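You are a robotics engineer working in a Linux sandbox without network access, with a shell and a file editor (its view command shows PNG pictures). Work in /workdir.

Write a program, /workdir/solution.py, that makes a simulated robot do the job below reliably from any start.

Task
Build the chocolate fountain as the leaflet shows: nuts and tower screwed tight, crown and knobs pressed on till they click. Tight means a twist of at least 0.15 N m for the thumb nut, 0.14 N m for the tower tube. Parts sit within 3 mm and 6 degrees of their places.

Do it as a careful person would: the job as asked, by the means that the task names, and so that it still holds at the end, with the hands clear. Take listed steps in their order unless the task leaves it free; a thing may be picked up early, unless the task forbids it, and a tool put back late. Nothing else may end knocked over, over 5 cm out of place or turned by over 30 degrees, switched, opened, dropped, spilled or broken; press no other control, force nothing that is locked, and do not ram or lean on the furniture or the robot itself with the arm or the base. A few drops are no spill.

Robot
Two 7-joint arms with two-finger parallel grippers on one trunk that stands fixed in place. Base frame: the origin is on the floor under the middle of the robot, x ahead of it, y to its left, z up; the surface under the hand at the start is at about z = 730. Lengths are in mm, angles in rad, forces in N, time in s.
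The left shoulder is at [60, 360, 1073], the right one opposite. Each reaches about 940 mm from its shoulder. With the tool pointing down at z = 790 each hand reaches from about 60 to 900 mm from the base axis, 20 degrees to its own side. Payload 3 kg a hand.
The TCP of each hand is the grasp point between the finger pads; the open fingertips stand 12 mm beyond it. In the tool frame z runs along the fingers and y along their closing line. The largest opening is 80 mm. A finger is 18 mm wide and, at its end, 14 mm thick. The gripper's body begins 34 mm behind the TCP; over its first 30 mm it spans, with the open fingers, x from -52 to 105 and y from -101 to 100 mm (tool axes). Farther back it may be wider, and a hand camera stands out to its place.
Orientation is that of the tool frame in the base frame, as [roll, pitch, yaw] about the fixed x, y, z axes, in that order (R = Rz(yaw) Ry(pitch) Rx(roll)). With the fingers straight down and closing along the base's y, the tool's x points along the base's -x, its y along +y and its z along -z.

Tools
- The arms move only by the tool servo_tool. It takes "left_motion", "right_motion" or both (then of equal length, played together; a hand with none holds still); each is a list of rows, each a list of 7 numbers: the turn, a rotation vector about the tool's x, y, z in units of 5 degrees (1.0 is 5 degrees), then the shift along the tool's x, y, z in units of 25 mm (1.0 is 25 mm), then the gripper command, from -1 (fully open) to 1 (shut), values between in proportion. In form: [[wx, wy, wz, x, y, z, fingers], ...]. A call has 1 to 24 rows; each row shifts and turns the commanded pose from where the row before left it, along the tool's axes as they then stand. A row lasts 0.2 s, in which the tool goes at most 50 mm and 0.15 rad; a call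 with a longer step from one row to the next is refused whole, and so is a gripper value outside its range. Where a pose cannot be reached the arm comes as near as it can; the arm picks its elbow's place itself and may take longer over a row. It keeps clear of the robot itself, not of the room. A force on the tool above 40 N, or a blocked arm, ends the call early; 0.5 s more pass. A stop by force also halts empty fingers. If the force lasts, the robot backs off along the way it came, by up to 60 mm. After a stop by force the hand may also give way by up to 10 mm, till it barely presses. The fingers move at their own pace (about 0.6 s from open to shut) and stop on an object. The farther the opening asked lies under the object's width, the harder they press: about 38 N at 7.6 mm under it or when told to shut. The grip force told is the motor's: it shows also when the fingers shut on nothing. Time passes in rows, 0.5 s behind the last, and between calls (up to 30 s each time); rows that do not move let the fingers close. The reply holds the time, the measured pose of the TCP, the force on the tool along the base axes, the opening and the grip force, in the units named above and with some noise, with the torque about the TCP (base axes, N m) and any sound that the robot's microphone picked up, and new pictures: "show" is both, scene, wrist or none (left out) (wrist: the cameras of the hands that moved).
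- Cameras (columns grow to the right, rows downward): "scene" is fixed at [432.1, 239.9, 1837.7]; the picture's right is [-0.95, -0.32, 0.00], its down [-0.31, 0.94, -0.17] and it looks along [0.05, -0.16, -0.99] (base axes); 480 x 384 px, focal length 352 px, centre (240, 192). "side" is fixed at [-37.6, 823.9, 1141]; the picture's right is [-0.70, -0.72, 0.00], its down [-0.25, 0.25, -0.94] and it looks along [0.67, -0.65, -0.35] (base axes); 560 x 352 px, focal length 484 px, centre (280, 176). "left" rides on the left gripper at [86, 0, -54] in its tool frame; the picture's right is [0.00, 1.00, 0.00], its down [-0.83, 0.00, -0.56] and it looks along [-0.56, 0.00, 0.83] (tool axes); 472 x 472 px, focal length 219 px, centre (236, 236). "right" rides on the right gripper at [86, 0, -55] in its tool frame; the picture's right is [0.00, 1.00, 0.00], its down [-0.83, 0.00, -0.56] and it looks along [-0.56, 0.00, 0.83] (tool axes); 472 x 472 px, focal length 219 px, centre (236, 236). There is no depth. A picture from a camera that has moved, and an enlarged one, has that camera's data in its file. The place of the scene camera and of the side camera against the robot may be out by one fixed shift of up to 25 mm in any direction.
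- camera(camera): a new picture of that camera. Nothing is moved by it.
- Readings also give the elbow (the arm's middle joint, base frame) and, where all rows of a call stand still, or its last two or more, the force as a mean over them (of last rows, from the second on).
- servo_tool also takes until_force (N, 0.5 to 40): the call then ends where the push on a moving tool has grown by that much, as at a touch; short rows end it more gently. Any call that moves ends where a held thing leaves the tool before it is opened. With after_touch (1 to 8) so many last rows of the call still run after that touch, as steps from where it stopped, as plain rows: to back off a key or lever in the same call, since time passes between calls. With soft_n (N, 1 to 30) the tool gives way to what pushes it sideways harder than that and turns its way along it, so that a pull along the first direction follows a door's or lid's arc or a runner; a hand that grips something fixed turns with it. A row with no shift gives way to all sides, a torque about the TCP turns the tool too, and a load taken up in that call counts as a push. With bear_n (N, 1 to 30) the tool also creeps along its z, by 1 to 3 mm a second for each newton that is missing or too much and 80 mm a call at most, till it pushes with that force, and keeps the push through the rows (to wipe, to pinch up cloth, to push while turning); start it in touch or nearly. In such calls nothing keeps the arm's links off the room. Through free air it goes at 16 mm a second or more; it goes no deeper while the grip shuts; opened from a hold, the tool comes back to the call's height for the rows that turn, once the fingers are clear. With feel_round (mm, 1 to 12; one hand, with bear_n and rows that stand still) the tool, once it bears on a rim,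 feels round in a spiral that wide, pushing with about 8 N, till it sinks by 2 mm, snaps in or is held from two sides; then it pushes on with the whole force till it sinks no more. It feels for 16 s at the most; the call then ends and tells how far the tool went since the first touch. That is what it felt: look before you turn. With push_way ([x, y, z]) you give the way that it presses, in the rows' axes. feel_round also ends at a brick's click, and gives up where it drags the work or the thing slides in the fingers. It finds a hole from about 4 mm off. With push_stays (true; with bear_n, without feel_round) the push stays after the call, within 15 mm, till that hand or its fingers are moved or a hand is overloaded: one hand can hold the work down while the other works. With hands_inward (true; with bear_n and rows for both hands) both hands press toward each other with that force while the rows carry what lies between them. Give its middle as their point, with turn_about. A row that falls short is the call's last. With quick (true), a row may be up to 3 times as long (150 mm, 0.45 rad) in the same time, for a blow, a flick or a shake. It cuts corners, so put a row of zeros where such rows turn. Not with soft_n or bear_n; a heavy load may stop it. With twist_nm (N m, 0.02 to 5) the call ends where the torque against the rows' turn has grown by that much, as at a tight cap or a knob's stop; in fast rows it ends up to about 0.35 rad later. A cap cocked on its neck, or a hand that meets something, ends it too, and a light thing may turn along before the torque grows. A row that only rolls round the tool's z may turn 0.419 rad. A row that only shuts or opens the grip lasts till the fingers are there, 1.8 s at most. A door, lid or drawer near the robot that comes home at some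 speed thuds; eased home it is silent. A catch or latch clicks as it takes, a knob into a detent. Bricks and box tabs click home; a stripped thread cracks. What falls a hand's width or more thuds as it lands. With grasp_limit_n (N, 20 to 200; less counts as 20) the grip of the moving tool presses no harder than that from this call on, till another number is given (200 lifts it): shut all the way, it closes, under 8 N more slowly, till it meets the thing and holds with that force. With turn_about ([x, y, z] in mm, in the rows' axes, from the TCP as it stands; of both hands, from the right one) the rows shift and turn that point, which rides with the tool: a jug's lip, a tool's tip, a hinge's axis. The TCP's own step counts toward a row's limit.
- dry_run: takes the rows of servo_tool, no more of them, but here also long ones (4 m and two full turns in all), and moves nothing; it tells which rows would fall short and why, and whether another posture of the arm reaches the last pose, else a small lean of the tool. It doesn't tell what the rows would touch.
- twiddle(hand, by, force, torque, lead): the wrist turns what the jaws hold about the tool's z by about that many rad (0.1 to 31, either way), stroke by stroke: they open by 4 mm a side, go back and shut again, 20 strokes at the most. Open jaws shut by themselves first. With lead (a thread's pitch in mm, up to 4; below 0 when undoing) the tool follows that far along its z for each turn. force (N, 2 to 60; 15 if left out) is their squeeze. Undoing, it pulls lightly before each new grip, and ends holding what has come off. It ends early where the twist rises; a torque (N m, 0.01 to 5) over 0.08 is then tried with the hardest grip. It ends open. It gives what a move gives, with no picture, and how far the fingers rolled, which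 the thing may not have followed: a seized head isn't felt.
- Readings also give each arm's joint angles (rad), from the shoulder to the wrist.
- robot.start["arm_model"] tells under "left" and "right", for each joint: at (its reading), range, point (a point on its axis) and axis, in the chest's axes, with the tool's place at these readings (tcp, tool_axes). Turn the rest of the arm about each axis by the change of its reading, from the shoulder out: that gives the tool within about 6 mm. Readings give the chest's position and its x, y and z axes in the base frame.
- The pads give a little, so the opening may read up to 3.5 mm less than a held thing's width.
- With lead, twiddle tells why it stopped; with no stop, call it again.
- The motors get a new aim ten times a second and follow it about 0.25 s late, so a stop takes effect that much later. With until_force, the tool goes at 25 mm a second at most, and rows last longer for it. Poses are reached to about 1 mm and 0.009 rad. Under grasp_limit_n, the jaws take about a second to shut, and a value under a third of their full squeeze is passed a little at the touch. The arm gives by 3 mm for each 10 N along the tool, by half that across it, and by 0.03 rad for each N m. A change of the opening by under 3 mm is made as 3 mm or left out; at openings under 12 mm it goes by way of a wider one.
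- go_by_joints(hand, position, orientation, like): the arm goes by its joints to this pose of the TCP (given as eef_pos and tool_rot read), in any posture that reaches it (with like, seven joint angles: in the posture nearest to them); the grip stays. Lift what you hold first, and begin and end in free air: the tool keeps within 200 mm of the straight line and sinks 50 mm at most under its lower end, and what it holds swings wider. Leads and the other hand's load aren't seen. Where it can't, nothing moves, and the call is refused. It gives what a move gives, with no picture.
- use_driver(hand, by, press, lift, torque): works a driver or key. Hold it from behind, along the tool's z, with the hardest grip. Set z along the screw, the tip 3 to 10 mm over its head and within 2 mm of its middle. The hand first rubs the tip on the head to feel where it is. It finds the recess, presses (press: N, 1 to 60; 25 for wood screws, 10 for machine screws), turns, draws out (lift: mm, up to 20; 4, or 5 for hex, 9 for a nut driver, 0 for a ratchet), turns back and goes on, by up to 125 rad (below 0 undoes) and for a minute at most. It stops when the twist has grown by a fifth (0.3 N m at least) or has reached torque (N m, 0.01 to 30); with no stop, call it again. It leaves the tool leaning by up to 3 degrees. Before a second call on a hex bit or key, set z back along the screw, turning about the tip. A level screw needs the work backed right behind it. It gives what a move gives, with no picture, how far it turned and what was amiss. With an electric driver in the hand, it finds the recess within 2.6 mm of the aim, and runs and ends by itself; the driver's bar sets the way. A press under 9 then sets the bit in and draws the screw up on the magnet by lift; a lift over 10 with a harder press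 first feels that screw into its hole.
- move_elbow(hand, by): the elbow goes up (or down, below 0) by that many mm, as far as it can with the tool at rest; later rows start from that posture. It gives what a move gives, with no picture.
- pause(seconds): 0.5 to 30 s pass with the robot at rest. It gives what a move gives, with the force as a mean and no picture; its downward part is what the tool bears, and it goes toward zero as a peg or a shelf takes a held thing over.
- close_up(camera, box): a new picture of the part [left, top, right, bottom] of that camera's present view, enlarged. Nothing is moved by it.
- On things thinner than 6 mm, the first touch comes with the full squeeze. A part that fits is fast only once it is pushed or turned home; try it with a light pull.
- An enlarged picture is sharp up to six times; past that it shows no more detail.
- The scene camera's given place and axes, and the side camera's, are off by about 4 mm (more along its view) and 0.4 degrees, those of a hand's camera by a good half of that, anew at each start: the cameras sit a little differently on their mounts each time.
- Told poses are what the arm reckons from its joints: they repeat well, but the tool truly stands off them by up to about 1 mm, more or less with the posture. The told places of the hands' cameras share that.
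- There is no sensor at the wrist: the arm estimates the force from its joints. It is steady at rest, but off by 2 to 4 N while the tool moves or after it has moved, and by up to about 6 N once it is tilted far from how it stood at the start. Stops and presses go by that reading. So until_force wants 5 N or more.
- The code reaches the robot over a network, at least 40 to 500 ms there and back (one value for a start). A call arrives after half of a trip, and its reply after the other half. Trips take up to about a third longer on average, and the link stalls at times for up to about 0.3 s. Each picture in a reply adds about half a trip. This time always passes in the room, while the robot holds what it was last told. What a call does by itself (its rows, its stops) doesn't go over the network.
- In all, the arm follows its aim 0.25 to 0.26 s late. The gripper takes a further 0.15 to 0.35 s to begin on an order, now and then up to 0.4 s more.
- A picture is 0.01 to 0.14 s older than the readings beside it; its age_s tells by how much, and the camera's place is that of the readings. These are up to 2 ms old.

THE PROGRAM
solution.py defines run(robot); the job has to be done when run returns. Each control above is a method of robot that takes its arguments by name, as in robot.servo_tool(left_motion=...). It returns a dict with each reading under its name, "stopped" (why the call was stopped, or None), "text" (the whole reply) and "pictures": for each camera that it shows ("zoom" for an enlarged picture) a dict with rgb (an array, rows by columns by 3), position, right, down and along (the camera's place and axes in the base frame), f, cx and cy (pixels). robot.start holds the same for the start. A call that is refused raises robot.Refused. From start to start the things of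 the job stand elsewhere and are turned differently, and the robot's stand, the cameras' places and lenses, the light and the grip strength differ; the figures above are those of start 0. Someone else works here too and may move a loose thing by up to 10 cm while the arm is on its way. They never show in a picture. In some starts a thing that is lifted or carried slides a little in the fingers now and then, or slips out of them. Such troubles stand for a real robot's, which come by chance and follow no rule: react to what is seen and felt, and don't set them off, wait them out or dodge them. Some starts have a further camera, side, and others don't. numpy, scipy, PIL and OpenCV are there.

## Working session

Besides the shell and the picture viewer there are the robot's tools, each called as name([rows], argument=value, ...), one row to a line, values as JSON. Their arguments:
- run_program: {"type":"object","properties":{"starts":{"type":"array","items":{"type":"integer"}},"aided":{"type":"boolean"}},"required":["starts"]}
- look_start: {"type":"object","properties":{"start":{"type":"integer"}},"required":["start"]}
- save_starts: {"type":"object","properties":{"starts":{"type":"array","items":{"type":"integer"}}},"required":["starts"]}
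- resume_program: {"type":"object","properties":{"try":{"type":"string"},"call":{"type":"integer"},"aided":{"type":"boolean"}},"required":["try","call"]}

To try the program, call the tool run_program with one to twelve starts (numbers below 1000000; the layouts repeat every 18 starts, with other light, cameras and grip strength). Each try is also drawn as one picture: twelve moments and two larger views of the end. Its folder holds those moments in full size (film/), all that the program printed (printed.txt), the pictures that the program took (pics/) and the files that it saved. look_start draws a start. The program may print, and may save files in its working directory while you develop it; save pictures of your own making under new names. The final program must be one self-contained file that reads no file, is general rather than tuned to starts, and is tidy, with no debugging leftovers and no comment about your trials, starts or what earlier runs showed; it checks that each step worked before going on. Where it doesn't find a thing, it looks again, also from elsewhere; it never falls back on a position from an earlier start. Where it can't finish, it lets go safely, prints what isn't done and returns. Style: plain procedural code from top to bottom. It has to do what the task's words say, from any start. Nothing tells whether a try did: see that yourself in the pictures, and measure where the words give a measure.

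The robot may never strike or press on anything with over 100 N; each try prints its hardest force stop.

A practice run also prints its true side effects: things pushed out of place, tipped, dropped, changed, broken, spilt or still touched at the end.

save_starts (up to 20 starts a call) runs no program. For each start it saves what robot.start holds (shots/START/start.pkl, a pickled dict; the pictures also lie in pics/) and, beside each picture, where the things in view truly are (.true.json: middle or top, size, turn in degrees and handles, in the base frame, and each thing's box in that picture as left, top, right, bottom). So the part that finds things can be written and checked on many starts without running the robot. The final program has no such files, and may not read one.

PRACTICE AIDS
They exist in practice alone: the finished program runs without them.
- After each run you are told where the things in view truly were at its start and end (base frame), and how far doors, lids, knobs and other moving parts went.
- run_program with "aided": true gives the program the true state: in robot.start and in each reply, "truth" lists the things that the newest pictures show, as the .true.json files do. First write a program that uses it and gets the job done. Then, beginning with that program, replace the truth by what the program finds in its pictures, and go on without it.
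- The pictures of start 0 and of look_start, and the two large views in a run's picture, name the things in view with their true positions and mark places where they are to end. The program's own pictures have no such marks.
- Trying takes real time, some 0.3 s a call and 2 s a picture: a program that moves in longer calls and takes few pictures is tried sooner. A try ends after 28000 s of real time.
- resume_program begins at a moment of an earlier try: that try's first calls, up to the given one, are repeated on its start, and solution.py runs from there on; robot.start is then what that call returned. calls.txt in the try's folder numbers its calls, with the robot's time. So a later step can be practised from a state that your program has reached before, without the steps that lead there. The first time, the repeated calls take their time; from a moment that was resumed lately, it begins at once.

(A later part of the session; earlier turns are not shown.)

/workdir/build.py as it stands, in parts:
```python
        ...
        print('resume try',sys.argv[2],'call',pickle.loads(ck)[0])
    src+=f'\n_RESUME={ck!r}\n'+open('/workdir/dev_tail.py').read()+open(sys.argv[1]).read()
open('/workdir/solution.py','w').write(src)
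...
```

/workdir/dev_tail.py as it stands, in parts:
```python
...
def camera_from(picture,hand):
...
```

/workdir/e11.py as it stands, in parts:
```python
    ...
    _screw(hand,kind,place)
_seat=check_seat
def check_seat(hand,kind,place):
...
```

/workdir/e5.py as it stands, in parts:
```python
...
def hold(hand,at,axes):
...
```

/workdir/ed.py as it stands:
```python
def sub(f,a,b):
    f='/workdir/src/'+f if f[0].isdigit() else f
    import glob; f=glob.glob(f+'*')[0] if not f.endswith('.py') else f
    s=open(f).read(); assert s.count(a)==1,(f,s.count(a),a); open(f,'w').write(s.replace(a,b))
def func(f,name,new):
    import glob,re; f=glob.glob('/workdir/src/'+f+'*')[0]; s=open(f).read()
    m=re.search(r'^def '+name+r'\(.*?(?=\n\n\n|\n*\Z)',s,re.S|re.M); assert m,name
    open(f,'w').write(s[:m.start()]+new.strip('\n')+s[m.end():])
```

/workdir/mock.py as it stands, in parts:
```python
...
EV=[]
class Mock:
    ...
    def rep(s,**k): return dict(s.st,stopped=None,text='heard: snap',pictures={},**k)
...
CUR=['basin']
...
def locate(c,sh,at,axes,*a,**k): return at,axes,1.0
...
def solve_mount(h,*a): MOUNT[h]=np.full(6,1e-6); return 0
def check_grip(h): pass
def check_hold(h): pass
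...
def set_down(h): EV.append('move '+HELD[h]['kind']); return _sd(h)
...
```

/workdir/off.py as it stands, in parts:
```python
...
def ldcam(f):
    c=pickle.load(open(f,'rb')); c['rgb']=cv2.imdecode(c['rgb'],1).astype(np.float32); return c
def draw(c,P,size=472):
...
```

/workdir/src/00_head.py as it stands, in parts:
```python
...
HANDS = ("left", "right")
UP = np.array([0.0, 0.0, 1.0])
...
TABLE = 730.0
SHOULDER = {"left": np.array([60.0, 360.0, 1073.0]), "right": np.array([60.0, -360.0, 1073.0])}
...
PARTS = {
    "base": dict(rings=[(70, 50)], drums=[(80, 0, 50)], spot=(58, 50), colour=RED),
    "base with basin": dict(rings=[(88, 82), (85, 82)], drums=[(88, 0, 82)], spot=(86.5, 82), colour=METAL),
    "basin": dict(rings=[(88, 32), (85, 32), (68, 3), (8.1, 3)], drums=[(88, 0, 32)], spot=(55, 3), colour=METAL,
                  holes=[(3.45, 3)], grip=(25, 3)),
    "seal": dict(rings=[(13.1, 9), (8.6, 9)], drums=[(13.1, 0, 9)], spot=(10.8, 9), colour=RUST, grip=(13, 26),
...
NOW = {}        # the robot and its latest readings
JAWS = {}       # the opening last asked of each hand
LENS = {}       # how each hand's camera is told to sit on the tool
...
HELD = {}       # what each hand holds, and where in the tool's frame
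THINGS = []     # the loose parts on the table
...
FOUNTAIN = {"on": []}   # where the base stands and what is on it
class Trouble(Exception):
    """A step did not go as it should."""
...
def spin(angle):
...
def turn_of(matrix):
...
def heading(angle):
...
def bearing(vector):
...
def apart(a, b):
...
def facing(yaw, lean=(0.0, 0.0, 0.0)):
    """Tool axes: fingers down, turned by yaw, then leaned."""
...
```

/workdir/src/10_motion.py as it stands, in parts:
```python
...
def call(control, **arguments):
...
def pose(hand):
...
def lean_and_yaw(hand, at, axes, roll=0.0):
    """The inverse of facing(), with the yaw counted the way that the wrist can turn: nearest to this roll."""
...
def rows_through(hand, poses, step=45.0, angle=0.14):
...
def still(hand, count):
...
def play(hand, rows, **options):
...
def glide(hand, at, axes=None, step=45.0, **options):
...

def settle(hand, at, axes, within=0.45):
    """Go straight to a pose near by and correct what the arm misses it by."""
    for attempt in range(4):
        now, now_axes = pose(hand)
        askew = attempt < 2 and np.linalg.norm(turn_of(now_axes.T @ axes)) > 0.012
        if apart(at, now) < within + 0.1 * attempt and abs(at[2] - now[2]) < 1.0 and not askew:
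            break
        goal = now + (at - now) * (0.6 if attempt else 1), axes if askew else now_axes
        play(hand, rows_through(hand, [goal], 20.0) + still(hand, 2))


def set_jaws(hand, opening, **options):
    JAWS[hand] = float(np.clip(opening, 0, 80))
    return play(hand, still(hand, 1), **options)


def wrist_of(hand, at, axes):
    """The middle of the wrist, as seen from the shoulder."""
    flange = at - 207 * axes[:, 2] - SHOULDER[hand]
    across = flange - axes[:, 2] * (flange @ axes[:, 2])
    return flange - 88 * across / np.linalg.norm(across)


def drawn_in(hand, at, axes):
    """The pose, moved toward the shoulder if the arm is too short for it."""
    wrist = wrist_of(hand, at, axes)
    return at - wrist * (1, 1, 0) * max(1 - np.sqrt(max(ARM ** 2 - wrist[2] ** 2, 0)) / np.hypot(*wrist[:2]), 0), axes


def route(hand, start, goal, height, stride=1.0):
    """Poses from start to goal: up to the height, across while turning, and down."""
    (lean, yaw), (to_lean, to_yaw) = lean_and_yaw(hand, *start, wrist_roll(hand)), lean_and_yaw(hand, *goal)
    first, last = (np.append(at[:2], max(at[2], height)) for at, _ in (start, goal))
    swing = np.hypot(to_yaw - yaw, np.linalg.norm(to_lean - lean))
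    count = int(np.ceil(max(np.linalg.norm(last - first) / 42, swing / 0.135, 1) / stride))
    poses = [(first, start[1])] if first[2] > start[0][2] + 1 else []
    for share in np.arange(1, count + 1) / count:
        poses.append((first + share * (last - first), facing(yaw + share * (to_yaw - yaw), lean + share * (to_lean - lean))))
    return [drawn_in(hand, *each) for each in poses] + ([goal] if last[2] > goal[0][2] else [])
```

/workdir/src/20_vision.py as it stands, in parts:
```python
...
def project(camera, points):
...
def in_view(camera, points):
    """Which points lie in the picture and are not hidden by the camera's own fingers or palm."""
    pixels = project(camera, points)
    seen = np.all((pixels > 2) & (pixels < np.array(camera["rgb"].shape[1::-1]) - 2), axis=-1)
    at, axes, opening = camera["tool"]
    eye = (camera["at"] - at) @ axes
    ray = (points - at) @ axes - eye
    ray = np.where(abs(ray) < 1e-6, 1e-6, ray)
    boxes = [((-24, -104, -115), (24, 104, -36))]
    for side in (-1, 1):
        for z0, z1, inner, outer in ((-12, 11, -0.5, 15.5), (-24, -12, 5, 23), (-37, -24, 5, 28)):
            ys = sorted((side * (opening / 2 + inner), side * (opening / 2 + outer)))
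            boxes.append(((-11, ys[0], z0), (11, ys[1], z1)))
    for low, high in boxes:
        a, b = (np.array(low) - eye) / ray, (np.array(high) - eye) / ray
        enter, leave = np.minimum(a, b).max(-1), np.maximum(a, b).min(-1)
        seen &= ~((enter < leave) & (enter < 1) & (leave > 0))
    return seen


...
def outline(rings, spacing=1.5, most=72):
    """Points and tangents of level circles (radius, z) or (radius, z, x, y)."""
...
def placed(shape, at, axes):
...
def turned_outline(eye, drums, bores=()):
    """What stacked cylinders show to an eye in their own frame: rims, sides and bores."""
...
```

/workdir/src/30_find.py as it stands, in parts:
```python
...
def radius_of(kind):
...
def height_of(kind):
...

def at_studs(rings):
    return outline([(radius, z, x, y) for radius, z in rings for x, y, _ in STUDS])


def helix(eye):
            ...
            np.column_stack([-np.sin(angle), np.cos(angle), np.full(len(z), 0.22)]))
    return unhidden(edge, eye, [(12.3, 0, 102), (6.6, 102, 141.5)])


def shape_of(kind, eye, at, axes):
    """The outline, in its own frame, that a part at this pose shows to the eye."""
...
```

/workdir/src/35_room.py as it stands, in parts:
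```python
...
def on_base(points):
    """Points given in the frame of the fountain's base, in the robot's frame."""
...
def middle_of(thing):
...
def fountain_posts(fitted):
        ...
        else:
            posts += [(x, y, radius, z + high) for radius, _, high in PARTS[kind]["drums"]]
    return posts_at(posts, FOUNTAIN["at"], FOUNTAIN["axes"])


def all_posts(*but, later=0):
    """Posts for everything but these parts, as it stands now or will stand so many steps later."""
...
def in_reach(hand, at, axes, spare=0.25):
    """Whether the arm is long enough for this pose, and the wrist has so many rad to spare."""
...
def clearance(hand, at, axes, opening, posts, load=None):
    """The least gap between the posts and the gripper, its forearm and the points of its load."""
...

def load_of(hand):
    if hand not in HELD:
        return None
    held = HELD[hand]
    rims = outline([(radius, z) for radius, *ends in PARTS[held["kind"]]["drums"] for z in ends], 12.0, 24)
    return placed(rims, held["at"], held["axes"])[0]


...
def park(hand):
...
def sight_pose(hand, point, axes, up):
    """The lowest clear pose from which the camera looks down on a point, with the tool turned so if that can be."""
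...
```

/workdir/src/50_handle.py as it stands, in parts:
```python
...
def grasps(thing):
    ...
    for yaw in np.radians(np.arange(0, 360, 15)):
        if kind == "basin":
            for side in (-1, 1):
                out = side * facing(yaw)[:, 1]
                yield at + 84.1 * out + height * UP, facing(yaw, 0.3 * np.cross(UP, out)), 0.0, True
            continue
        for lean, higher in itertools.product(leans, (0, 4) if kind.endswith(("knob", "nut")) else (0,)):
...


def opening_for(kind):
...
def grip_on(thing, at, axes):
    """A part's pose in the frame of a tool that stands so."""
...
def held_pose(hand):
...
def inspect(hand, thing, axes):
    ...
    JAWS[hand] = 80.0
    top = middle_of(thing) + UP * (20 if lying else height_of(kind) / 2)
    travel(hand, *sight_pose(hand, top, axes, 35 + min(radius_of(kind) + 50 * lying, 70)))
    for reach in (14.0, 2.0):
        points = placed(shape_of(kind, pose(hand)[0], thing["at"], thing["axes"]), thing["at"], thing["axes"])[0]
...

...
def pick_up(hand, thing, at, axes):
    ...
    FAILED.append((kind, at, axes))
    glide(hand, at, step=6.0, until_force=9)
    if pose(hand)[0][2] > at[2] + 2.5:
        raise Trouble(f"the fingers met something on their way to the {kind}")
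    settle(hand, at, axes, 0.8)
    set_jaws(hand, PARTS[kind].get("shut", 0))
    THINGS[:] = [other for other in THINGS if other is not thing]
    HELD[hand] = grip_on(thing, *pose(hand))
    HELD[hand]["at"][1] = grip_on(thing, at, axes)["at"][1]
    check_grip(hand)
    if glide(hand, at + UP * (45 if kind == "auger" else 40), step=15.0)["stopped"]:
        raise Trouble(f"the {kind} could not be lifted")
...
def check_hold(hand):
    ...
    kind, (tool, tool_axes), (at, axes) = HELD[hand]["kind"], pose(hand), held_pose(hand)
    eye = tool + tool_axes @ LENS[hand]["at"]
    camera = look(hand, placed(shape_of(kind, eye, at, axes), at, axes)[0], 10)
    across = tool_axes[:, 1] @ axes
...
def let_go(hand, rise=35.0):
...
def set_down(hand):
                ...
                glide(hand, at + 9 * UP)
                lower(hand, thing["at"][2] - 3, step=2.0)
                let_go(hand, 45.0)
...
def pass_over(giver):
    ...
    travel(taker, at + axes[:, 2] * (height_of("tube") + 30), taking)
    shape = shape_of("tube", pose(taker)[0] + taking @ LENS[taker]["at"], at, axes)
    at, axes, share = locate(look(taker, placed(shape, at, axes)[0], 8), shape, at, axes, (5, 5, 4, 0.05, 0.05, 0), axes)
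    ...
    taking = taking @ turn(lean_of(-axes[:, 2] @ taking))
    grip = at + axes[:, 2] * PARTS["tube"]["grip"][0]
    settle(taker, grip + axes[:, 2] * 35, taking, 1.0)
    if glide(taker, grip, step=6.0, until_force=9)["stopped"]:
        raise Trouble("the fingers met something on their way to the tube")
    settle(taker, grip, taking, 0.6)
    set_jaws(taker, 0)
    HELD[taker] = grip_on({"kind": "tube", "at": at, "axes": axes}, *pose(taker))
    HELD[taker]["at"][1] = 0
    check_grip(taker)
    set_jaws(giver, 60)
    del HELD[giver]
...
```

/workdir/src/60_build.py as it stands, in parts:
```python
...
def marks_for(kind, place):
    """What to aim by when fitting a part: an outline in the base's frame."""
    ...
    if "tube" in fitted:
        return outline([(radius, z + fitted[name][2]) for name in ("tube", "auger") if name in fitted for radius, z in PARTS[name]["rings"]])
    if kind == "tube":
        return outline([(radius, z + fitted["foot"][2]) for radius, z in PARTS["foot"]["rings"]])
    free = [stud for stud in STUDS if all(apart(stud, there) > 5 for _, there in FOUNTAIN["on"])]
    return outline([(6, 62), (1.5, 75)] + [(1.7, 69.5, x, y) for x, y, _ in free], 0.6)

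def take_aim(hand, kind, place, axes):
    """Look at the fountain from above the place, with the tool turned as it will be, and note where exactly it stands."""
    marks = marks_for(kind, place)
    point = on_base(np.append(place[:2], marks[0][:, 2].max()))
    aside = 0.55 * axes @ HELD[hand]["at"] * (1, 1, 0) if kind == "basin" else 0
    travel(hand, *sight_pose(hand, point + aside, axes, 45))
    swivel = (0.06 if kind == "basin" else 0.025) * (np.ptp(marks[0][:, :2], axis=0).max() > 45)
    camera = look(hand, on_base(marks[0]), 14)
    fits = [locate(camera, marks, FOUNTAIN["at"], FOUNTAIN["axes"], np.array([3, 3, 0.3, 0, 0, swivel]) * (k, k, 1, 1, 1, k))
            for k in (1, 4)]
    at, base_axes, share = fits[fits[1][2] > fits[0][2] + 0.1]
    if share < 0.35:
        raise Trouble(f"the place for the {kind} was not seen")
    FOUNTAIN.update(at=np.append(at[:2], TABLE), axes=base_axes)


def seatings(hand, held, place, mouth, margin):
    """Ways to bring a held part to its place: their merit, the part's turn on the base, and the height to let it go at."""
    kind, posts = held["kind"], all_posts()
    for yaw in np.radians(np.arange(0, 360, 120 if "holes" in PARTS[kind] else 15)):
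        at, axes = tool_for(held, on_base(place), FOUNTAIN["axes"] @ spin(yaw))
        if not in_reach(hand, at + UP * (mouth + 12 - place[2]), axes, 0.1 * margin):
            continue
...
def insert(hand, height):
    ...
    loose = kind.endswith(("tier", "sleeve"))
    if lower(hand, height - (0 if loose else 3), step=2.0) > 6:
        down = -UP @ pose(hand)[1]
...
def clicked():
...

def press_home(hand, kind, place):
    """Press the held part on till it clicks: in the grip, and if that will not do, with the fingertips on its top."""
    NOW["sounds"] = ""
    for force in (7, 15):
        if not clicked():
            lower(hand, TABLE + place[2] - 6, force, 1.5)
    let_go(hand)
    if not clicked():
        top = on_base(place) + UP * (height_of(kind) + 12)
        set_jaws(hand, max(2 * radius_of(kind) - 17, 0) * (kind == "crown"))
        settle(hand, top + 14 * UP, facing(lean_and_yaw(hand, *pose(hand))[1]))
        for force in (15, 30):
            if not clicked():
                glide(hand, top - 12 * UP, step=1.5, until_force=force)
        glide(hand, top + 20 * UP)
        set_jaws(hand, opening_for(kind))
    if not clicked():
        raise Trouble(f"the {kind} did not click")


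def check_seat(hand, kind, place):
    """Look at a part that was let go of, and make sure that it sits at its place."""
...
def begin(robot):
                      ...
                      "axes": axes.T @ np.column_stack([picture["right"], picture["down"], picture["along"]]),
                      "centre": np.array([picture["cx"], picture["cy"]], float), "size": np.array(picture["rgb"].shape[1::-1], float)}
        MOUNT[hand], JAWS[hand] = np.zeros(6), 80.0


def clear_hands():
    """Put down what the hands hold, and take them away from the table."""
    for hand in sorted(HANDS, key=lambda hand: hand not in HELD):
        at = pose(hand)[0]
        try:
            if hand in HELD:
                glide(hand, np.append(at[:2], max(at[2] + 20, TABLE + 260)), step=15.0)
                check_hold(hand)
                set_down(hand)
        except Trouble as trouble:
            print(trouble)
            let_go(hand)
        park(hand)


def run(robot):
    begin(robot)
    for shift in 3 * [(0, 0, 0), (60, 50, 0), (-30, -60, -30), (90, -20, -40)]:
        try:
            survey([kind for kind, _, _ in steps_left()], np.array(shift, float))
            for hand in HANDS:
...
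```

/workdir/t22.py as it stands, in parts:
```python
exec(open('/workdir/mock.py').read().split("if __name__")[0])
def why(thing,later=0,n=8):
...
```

View /workdir/v/a.png

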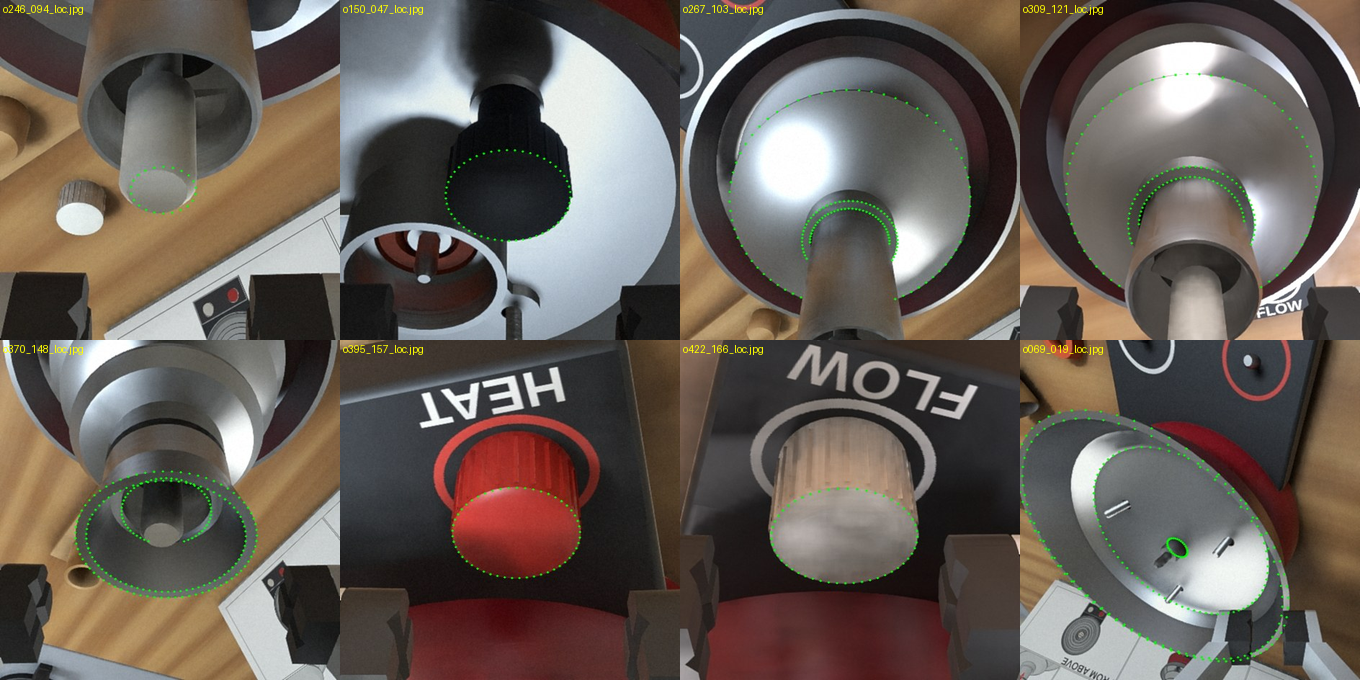

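```bash
cd /workdir; cp -r src src_ctx4; cat > p1.py <<'EOF'
from ed import *
# --- motion
func('10','settle','''
def settle(hand, at, axes, within=0.45):
    """Go straight to a pose near by and correct what the arm misses it by."""
    for attempt in range(4):
        now, now_axes = pose(hand)
        askew = attempt < 2 and np.linalg.norm(turn_of(now_axes.T @ axes)) > 0.012
        if apart(at, now) < within + 0.1 * attempt and abs(at[2] - now[2]) < 1.0 and not askew:
            break
        goal = now + (at - now) * (0.6 if attempt else 1), axes if askew else now_axes
        play(hand, rows_through(hand, [goal], 12.0) + still(hand, 2))
        check_free(hand)


def check_free(hand):
    if np.linalg.norm(NOW[hand + "_ft_force"]) > 13:
        raise Trouble(f"the {hand} hand has met something")


def feel_toward(hand, at, force, step, slack):
    """Go straight to a place, or till the hand meets something twice at one spot. Returns how far it still is."""
    for _ in range(4):
        before = pose(hand)[0]
        stopped = glide(hand, at, step=step, until_force=force)["stopped"]
        now = pose(hand)[0]
        if not stopped or np.linalg.norm(at - now) < slack or np.linalg.norm(now - before) < 1.5:
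            break
    return np.linalg.norm(at - now)
''')
sub('10','''    """Poses from start to goal: up to the height, across while turning, and down."""''','''    """Poses from the start up to the height, and across while turning till they are over the goal."""''')
sub('10',''' + ([goal] if last[2] > goal[0][2] else [])''','')
# --- vision
sub('20','''"centre": np.array([picture["cx"], picture["cy"]], float),
''','''"centre": np.array([picture["cx"], picture["cy"]], float), "size": np.array(picture["rgb"].shape[1::-1]),
''')
sub('20','''np.array(camera["rgb"].shape[1::-1]) - 2''','''camera["size"] - 2''')
func('20','unhidden','''
def hidden(points, eye, drums):
    """Which points stacked cylinders (radius, low, high) hide from the eye."""
    rays = (eye - points) / np.linalg.norm(eye - points, axis=1, keepdims=True)
    probes = points[:, None] + rays[:, None] * np.append(np.arange(1.0, 60.0), np.arange(60.0, 300.0, 3))[:, None]
    out, z = np.hypot(probes[..., 0], probes[..., 1]), probes[..., 2]
    return np.any([(out < radius - 0.1) & (z > low) & (z < high) for radius, low, high in drums], axis=(0, 2))


def unhidden(shape, eye, drums):
    shown = ~hidden(shape[0], eye, drums)
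    return shape[0][shown], shape[1][shown]
''')
func('30','look','''
def lens_at(hand, at, axes):
    """The hand's camera, without a picture, when the tool has this pose."""
    lens = LENS[hand]
    opening = NOW[hand + "_opening"] if hand in HELD else JAWS[hand]
    return dict(lens, at=at + axes @ lens["at"], axes=axes @ lens["axes"], tool=(at, axes, opening))


def eye_of(hand):
    return lens_at(hand, *pose(hand))["at"]


def look(hand, points, margin=4.0):
    """An enlarged picture from the hand's camera that takes in these points."""
    lens = lens_at(hand, *pose(hand))
    shifts = margin * np.array([[1, 1, 0], [1, -1, 0], [-1, 1, 0], [-1, -1, 0]])
    pixels = np.clip(project(lens, np.reshape(points, (-1, 1, 3)) + shifts).reshape(-1, 2), 0, lens["size"])
    half = np.clip(np.ptp(pixels, axis=0).max() / 2 + 3, lens["size"].max() / 12, lens["size"].min() / 2)
    middle = np.clip((pixels.min(0) + pixels.max(0)) / 2, half, lens["size"] - half)
    reply = call("close_up", camera=hand, box=[float(edge) for edge in (*middle - half, *middle + half)])
    return camera_from(reply["pictures"]["zoom"], hand)
''')
# --- room
sub('35','''        if kind == "basin":
            posts += [(*86.5 * heading(angle)[:2], 2.5, z + 32) for angle in np.radians(np.arange(0, 360, 6))]
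        else:
            posts += [(x, y, radius, z + high) for radius, _, high in PARTS[kind]["drums"]]
''','''        posts += [(x, y, radius, z + high) for radius, _, high in PARTS[kind]["drums"]]
''')
func('35','travel','''
def unwind(hand):
    """Go up and aside by the joints, into the arm's plain posture."""
    at, axes = pose(hand)
    glide(hand, *drawn_in(hand, np.append(at[:2], max(at[2], TABLE + 390)), axes), step=30.0)
    side = np.sign(SHOULDER[hand][1])
    call("go_by_joints", hand=hand, position=[460.0, 440.0 * side, TABLE + 390], orientation=[np.pi, 0.0, np.pi],
         like=[-0.2, -0.5, 0.0, 2.4, 0.0, 1.2, -0.2])


def travel(hand, at, axes):
    """Go up, across at the lowest height that is clear, and down to a pose, slowly at the end."""
    posts, load = all_posts(), load_of(hand)
    opening = max(JAWS[hand], NOW[hand + "_opening"])
    for attempt in range(2):
        if attempt or abs(NOW[hand + "_joint angles"][0]) > 2.0:
            unwind(hand)
        start = pose(hand)
        for height in np.arange(min(start[0][2], at[2]), TABLE + 420, 10):
            ends = [(np.append(there[:2], max(there[2], height)), turned) for there, turned in (start, (at, axes))]
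            if all(clearance(hand, *each, opening, posts, load) > 14 for each in [*ends, *route(hand, *ends, height, 0.3)]):
                break
        poses = route(hand, start, (at, axes), height)
        poses += [(at + rise * UP, axes) for rise in (39, 26, 13, 0) if at[2] + rise < poses[-1][0][2]]
        reply = play(hand, rows_through(hand, poses) + still(hand, 2))
        if "at its end" not in reply["text"] or np.linalg.norm(pose(hand)[0] - at) < 4:
            break
    check_free(hand)
    if reply["stopped"] or np.linalg.norm(pose(hand)[0] - at) > 12:
        raise Trouble(f"the {hand} hand did not get where it was sent")
''')
func('35','sight_pose','''
def shows(hand, at, axes, points):
    """Whether the camera would see nearly all these points from this pose, past the fingers and what they hold."""
    lens = lens_at(hand, at, axes)
    seen = in_view(lens, points)
    if hand in HELD:
        there, turned = at + axes @ HELD[hand]["at"], axes @ HELD[hand]["axes"]
        drums = [(radius + 2, low, high) for radius, low, high in PARTS[HELD[hand]["kind"]]["drums"]]
        seen &= ~hidden((points - there) @ turned, (lens["at"] - there) @ turned, drums)
    return seen.mean() > 0.87


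def go_to_see(hand, points, axes, up):
    """Go to the lowest clear pose that shows these points, so far over them at least, with the tool turned so if that can be."""
    posts, load = all_posts(), load_of(hand)
    top = np.append((points.min(0) + points.max(0))[:2] / 2, points[:, 2].max())
    points = points[::len(points) // 24 + 1]
    lean, yaw = lean_and_yaw(hand, top, axes)
    outward = 0.35 * np.cross(heading(bearing(top - SHOULDER[hand])), UP)
    for tilt, extra, rise, across, along in itertools.product(
            (lean, outward), (0, -0.4, 0.4, -0.9, 0.9, np.pi), range(0, 200, 20), (0, 45, -45), (69, 86, 43, 17, 0)):
        axes = facing(yaw + extra, tilt)
        at = top - axes @ (along, across, 0) * (1, 1, 0) + (up + rise) * UP
        if in_reach(hand, at, axes, 0.1) and shows(hand, at, axes, points) and clearance(hand, at, axes, JAWS[hand], posts, load) > 9:
            return travel(hand, at, axes)
    raise Trouble("there is no room to take a close look")
''')
# --- handling
sub('50','''    top = middle_of(thing) + UP * (20 if lying else height_of(kind) / 2)
    travel(hand, *sight_pose(hand, top, axes, 35 + min(radius_of(kind) + 50 * lying, 70)))
''','''    go_to_see(hand, placed(rims_of(kind), thing["at"], thing["axes"])[0], axes, 35 + min(radius_of(kind) + 50 * lying, 70))
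''')
sub('30','''def at_studs(rings):''','''def rims_of(kind):
    return outline([(radius, z) for radius, *ends in PARTS[kind]["drums"] for z in ends], 12.0, 24)


def at_studs(rings):''')
func('35','load_of','''
def load_of(hand):
    held = HELD.get(hand)
    return placed(rims_of(held["kind"]), held["at"], held["axes"])[0] if held else None
''')
func('50','check_grip','''
def gripping(hand):
    return NOW[hand + "_opening"] > 0.8 and NOW[hand + "_grip_force"] > 0.7


def check_grip(hand):
    if not gripping(hand):
        raise Trouble(f"the {HELD[hand]['kind']} has slipped out of the fingers")


def grip(hand, thing, at, axes):
    """Feel the way to the pose in which the fingers take a part, and shut them on it."""
    kind = thing["kind"]
    if feel_toward(hand, at, 9, 6.0, 2.5) > 3:
        raise Trouble(f"the fingers met something on their way to the {kind}")
    settle(hand, at, axes, 0.7)
    set_jaws(hand, PARTS[kind].get("shut", 0))
    if not gripping(hand) or not -4.5 < NOW[hand + "_opening"] - PARTS[kind]["grip"][1] < 3:
        set_jaws(hand, opening_for(kind))
        raise Trouble(f"the {kind} is not properly between the fingers")
    HELD[hand] = grip_on(thing, *pose(hand))
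    HELD[hand]["at"][1] = grip_on(thing, at, axes)["at"][1]
''')
sub('50','''    glide(hand, at, step=6.0, until_force=9)
    if pose(hand)[0][2] > at[2] + 2.5:
        raise Trouble(f"the fingers met something on their way to the {kind}")
    settle(hand, at, axes, 0.8)
    set_jaws(hand, PARTS[kind].get("shut", 0))
    THINGS[:] = [other for other in THINGS if other is not thing]
    HELD[hand] = grip_on(thing, *pose(hand))
    HELD[hand]["at"][1] = grip_on(thing, at, axes)["at"][1]
    check_grip(hand)
''','''    grip(hand, thing, at, axes)
    THINGS[:] = [other for other in THINGS if other is not thing]
''')
sub('50','''    eye = tool + tool_axes @ LENS[hand]["at"]
    camera = look(hand, placed(shape_of(kind, eye''','''    eye = eye_of(hand)
    camera = look(hand, placed(shape_of(kind, eye''')
func('50','lower','''
def lower(hand, height, force=7.0, step=2.0, slack=5.0):
    """Lower the held part to this height, or till it meets something. Returns how far short of the height it is."""
    return feel_toward(hand, pose(hand)[0] + UP * (height - held_pose(hand)[0][2]), force, step, slack)
''')
sub('50','''lower(hand, thing["at"][2] - 3, step=2.0)''','''lower(hand, thing["at"][2] - 3)''')
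sub('50','''pose(taker)[0] + taking @ LENS[taker]["at"]''','eye_of(taker)')
sub('50','''    grip = at + axes[:, 2] * PARTS["tube"]["grip"][0]
    settle(taker, grip + axes[:, 2] * 35, taking, 1.0)
    if glide(taker, grip, step=6.0, until_force=9)["stopped"]:
        raise Trouble("the fingers met something on their way to the tube")
    settle(taker, grip, taking, 0.6)
    set_jaws(taker, 0)
    HELD[taker] = grip_on({"kind": "tube", "at": at, "axes": axes}, *pose(taker))
    HELD[taker]["at"][1] = 0
    check_grip(taker)
''','''    end = at + axes[:, 2] * PARTS["tube"]["grip"][0]
    settle(taker, end + axes[:, 2] * 35, taking, 1.0)
    grip(taker, {"kind": "tube", "at": at, "axes": axes}, end, taking)
''')
# --- building
sub('60','''        return outline([(radius, z + fitted[name][2]) for name in ("tube", "auger") if name in fitted for radius, z in PARTS[name]["rings"]])
    if kind == "tube":
        return outline([(radius, z + fitted["foot"][2]) for radius, z in PARTS["foot"]["rings"]])
''','''        return outline([(radius, z + fitted["tube"][2]) for radius, z in PARTS["tube"]["rings"]])
    if kind == "tube":
        return outline([(radius, z + fitted["foot"][2]) for radius, z in PARTS["foot"]["rings"]])
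''')
func('60','take_aim','''
def take_aim(hand, kind, place, axes):
    """Look at the fountain from above the place, with the tool turned as it will be, and note where exactly it stands."""
    marks = marks_for(kind, place)
    swivel = (0.06 if kind == "basin" else 0.025) * (np.ptp(marks[0][:, :2], axis=0).max() > 45)
    for up, yaw in ((45, 0), (80, 0.5), (60, -0.6)):
        go_to_see(hand, on_base(marks[0]), spin(yaw) @ axes, up)
        camera = look(hand, on_base(marks[0]), 14)
        fits = [locate(camera, marks, FOUNTAIN["at"], FOUNTAIN["axes"], (3 * k, 3 * k, 0.3, 0, 0, swivel * k)) for k in (1, 4)]
        at, base_axes, share = fits[fits[1][2] > fits[0][2] + 0.1]
        if share > 0.35:
            FOUNTAIN.update(at=np.append(at[:2], TABLE), axes=base_axes)
            return
    raise Trouble(f"the place for the {kind} was not seen")
''')
sub('60','''    kind, posts = held["kind"], all_posts()
    for yaw in np.radians(np.arange(0, 360, 120''','''    kind, posts = held["kind"], all_posts()
    if not kind.endswith("knob"):
        posts = posts[(posts[:, 2] < radius_of("basin")) | (kind == "basin")]
    for yaw in np.radians(np.arange(0, 360, 120''')
sub('60','''(0 if loose else 3), step=2.0) > 6''','''(0 if loose else 3)) > 6''')
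func('60','press_home','''
def press_home(hand, kind, place):
    """Press the held part on till it clicks: in the grip, and if that will not do, with the fingertips on its top."""
    NOW["sounds"] = ""
    if lower(hand, TABLE + place[2] - 6, 7, 1.5, 13) > 14:
        play(hand, still(hand, 3), bear_n=8, feel_round=3, push_way=[float(each) for each in -UP @ pose(hand)[1]])
    if kind == "crown" and not clicked():
        lower(hand, TABLE + place[2] - 6, 15, 1.5, 13)
    let_go(hand)
    if not clicked():
        top = on_base(place) + UP * (height_of(kind) + 12)
        set_jaws(hand, 35 * (kind == "crown"))
        settle(hand, top + 14 * UP, facing(lean_and_yaw(hand, *pose(hand))[1]))
        for force in (30, 30, 36):
            if not clicked():
                glide(hand, top - 14 * UP, step=1.5, until_force=force)
        glide(hand, top + 20 * UP)
        set_jaws(hand, opening_for(kind))
    if not clicked():
        raise Trouble(f"the {kind} did not click")
''')
func('60','check_seat','''
def seat_error(hand, kind, place):
    """Look at a part on the fountain. Returns how far from its place it is, or None if it is not seen."""
    eye = (eye_of(hand) - on_base(place)) @ FOUNTAIN["axes"]
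    column = [(radius, low + there[2] - place[2], high + there[2] - place[2])
              for name, there in FOUNTAIN["on"] if name in ("tube", "auger") for radius, low, high in PARTS[name]["drums"]]
    shape = outline(PARTS[kind]["rings"])
    if kind == "auger":
        shape = turned_outline(eye, [(6.6, 100, 141.5)])
        shape = tuple(array[shape[0][:, 2] > 122] for array in shape)
    elif column and not place[:2].any():
        shape = unhidden(shape, eye, column)
    camera = look(hand, on_base(shape[0] + place), 14)
    play_of = 2 if kind == "auger" else 1
    at, _, share = locate(camera, shape, on_base(place), FOUNTAIN["axes"], (play_of, play_of, 10, 0, 0, 0))
    return at - on_base(place) if share > 0.3 else None


def check_seat(hand, kind, place):
    error = seat_error(hand, kind, place)
    if error is None or np.linalg.norm(error) > 3:
        raise Trouble(f"the {kind} does not sit at its place")
''')
func('60','clear_hands','''
def clear_hands():
    """Put down what the hands hold, and take them away from the table."""
    for hand in sorted(HANDS, key=lambda hand: hand in HELD):
        for _ in range(3):
            try:
                at = pose(hand)[0]
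                if hand in HELD and gripping(hand):
                    glide(hand, *drawn_in(hand, np.append(at[:2], max(at[2] + 20, TABLE + 260)), pose(hand)[1]), step=15.0)
                    check_hold(hand)
                    set_down(hand)
                HELD.pop(hand, None)
                park(hand)
                break
            except (Trouble, NOW["robot"].Refused) as trouble:
                print(trouble)
        if hand in HELD:
            lower(hand, TABLE - 3, step=5.0)
            let_go(hand, 100.0)
''')
EOF
python3 p1.py; grep -n 'route(' src/*.py | cut -c1-170; cat mk.sh; sed -n 1,200p mock.py
```

```text
src/10_motion.py:102:def route(hand, start, goal, height, stride=1.0):
src/35_room.py:121:            if all(clearance(hand, *each, opening, posts, load) > 14 for each in [*ends, *route(hand, *ends, height, 0.3)]):
src/35_room.py:123:        poses = route(hand, start, (at, axes), height)
src/35_room.py:145:    way = route(hand, pose(hand), poses[0], max(poses[0][0][2], TABLE + 150))
src/40_survey.py:168:            rows[hand] = rows_through(hand, route(hand, pose(hand), (at, axes), TABLE + 330))
#!/bin/bash
export OMP_NUM_THREADS=1; cd /workdir
(python3 mock.py $(for i in 0 1 2 3 4 5 6 7 8; do echo $i$1; done) > m1.txt 2>&1 &  python3 mock.py $(for i in 9 10 11 12 13 14 15 16 17; do echo $i$1; done) > m2.txt 2>&1; wait); cat m1.txt m2.txt
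"""mock.py layouts... : planner only, perfect vision"""
exec(open('/workdir/off.py').read())
import sys
NM={'fountain basin':'basin','shaft seal':'seal','tower foot':'foot','tower tube':'tube','spacer sleeve':'sleeve','heat knob':'red knob'}
WHITE_AT={0:(780,-40)}
try: WHITE_AT.update(json.load(open('/workdir/white.json')))
except Exception: pass
WHITE_AT={int(k):v for k,v in WHITE_AT.items()}
EV=[]
class Mock:
    class Refused(Exception): pass
    def __init__(s,n):
        s.start=pickle.load(open(f'/workdir/shots/{n}/start.pkl','rb')); s.st={k:v for k,v in s.start.items() if k!='pictures'}; s.t=0
        s.roll={h:np.sign(SHOULDER[h][1])*s.st[h+'_joint angles'][6]-WRIST_MIDDLE[h] for h in HANDS}
    def rep(s,**k): return dict(s.st,stopped=None,text='heard: snap',pictures={},**k)
    def servo_tool(s,**k):
        for h in HANDS:
            if h+'_motion' not in k: continue
            at=np.array(s.st[h+'_eef_pos'],float); A=Rotation.from_euler('xyz',s.st[h+'_tool_rot']).as_matrix()
            for r in k[h+'_motion']:
                at=at+A@np.array(r[3:6])*25; A=A@turn(np.radians(np.array(r[:3])*5)); s.t+=.2
                s.roll[h]=lean_and_yaw(h,at,A,s.roll[h])[1]-bearing(at-207*A[:,2]-SHOULDER[h])-WRIST_MIDDLE[h]
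                w=np.linalg.norm(wrist_of(h,at,A))
                if w>716 or w<200 or abs(s.roll[h])>2.89: EV.append(f'OUT({h[0]} w{w:.0f} r{s.roll[h]:.2f} {CUR[0]})')
            s.st[h+'_eef_pos']=at; s.st[h+'_tool_rot']=Rotation.from_matrix(A).as_euler('xyz'); s.st[h+'_opening']=(1-r[6])*40
            if s.st[h+'_opening']<24: s.st[h+'_opening']=PARTS[CUR[0]]['grip'][1]-1.2
            j=list(s.st[h+'_joint angles']); j[6]=np.sign(SHOULDER[h][1])*(s.roll[h]+WRIST_MIDDLE[h]); s.st[h+'_joint angles']=j
        return s.rep()
    def dry_run(s,**k): return dict(text='ok')
    def twiddle(s,**k): return dict(s.rep(),stopped='twist')
CUR=['basin']
def look(*a,**k): return {'at':np.zeros(3)}
def locate(c,sh,at,axes,*a,**k): return at,axes,1.0
def find_part(c,kind,at,axes,*a): return at,axes,1.0
def solve_mount(h,*a): MOUNT[h]=np.full(6,1e-6); return 0
def check_grip(h): pass
def check_hold(h): pass
def load_layout(n,jit=0):
    FAILED.clear(); HELD.clear(); FOUNTAIN.clear()
    T,C,F=pickle.load(open(f'/workdir/v/stock{n}_0.pkl','rb'))
    if n==9: T=[t for t in T if t['kind']!='sleeve']+[t for t in pickle.load(open('/workdir/v/stock9_2.pkl','rb'))[0] if t['kind']=='sleeve']
    if jit: C=pickle.load(open(f'/workdir/v/stock{n}_{jit%3}.pkl','rb'))[1]
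    THINGS[:]=T; CLUTTER[:]=C; FOUNTAIN.update(F)
    if jit:
        rng=np.random.default_rng(jit)
        for t in T: t['at'][:2]+=rng.normal(0,2,2)
TUBEYAW=-np.pi/2
_sd=set_down
def set_down(h): EV.append('move '+HELD[h]['kind']); return _sd(h)
_pu=pick_up
def pick_up(h,thing,at,axes):
    l=np.linalg.norm(lean_of(-axes[:,2])); r=clearance(h,at,axes,opening_for(thing['kind']),all_posts(thing))
    if (l>.1 and thing['kind']!='basin') or r<6: EV.append(f"{thing['kind']}:{h[0]} l{l:.2f} r{r:.0f}")
    return _pu(h,thing,at,axes)
def go(n,jit=0):
    EV.clear(); r=Mock(n); begin(r); load_layout(n,jit); t=time.time()
    for h in HANDS: park(h)
    for h in HANDS:
        try: calibrate(h)
        except Trouble as e: EV.append('!!'+str(e))
    for kind,place,mouth in steps_left():
        CUR[0]=kind
        try:
            if kind in ("basin", "thumb nut", "tube", "large tier"):
                k=len(EV); move_cornered_parts(); EV[k:]=['early '+e for e in EV[k:]]
        except Trouble as e: EV.append('!!early '+str(e)); HELD.clear()
        if not any(t['kind']==kind for t in THINGS): continue
        try: fit(kind,place,mouth)
        except Trouble as e:
            EV.append('!!'+str(e)); HELD.clear(); FOUNTAIN['on'].append((kind,place))
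            if kind not in [s[0] for s in steps_left()]: THINGS[:]=[t for t in THINGS if t['kind']!=kind]
    ev=[e for i,e in enumerate(EV) if not(e.startswith('OUT') and i and EV[i-1].startswith('OUT'))]
    print(n,f'{time.time()-t:.0f}s',' | '.join(ev),flush=True)
if __name__=='__main__':
    for a in sys.argv[1:]: go(*map(int,a.split('.')))
```

```bash
cd /workdir; python3 - <<'EOF'
from ed import *
sub('/workdir/mock.py',"def check_grip(h): pass","def gripping(h): return True\n_grip=grip\ndef grip(h,thing,*a):\n    CUR[0]=thing['kind']; return _grip(h,thing,*a)\n_gts=go_to_see\ndef go_to_see(h,P,axes,up):\n    _gts(h,P,axes,up); at,A=pose(h); r=at[2]-P[:,2].max()-up; d=np.linalg.norm(turn_of(axes.T@A))\n    if r>45 or d>.1: EV.append(f'see({CUR[0]}{\"*\"*(h in HELD)} +{r:.0f} {d:.1f})')")
sub('/workdir/mock.py',"        CUR[0]=kind\n        try:\n            if kind in","        CUR[0]=kind\n        try:\n            if kind in")
sub('/workdir/dev_tail.py',""" g{rep[h+'_grip_force']}\"""",""" g{rep[h+'_grip_force']} j{np.array(rep[h+'_joint angles'][:3]).round(1)}\"""")
sub('/workdir/off.py',"c['rgb']=cv2.imdecode(c['rgb'],1).astype(np.float32); return c","c['rgb']=cv2.imdecode(c['rgb'],1).astype(np.float32); c['size']=np.array(c['rgb'].shape[1::-1]); return c")
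EOF
time ./mk.sh
```

```text
0 12s see(tube* +100 0.0) | medium tier:r l0.30 r16 | white knob:l l0.30 r9
1 11s early red knob:r l0.30 r4 | early move red knob | foot:l l0.30 r9 | move foot | see(foot* +140 0.0) | thumb nut:r l0.30 r13 | thumb nut:r l0.00 r5 | tube:r l0.13 r16 | see(tube* +100 0.0) | see(large tier* +0 0.9) | red knob:l l0.30 r20
2 10s tube:r l0.35 r22 | move tube | see(tube* +100 0.0)
3 11s early move seal | tube:r l0.18 r4 | see(tube* +100 0.0) | sleeve:l l0.30 r40
4 11s thumb nut:l l0.30 r5 | see(tube* +100 0.0) | sleeve:l l0.30 r40
5 12s early tube:r l0.05 r-1 | early move tube | see(tube* +100 0.0)
6 11s see(tube* +100 0.0)
7 11s thumb nut:l l0.30 r18 | see(tube* +100 0.0) | red knob:r l0.30 r40 | white knob:r l0.30 r40
8 14s early move white knob | move tube | see(tube* +100 0.0)
9 13s thumb nut:l l0.30 r15 | move tube | see(tube* +100 0.0) | see(large tier* +80 0.0)
10 27s early tube:r l0.26 r8 | early move tube | see(tube* +100 0.0)
11 10s early tube:l l0.33 r7 | early move tube | see(tube* +100 0.0)
12 9s tube:l l0.05 r2 | see(tube* +100 0.0)
13 14s move tube | see(tube* +100 0.0)
14 10s seal:r l0.30 r8 | see(tube* +100 0.0) | white knob:r l0.30 r14
15 10s tube:r l0.33 r7 | move tube | see(tube* +100 0.0)
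16 9s early seal:r l0.30 r9 | early move seal | tube:r l0.33 r15 | see(tube* +100 0.0) | see(large tier* +80 0.0) | medium tier:r l0.78 r24 | move medium tier
17 10s tube:l l0.33 r14 | see(tube* +100 0.0) | auger:r l0.31 r40 | medium tier:r l0.30 r23
real	1m53.365s
user	3m34.352s
sys	0m0.285s
```

```bash
cd /workdir; python3 build.py e11.py
```

```text
(no output)
```

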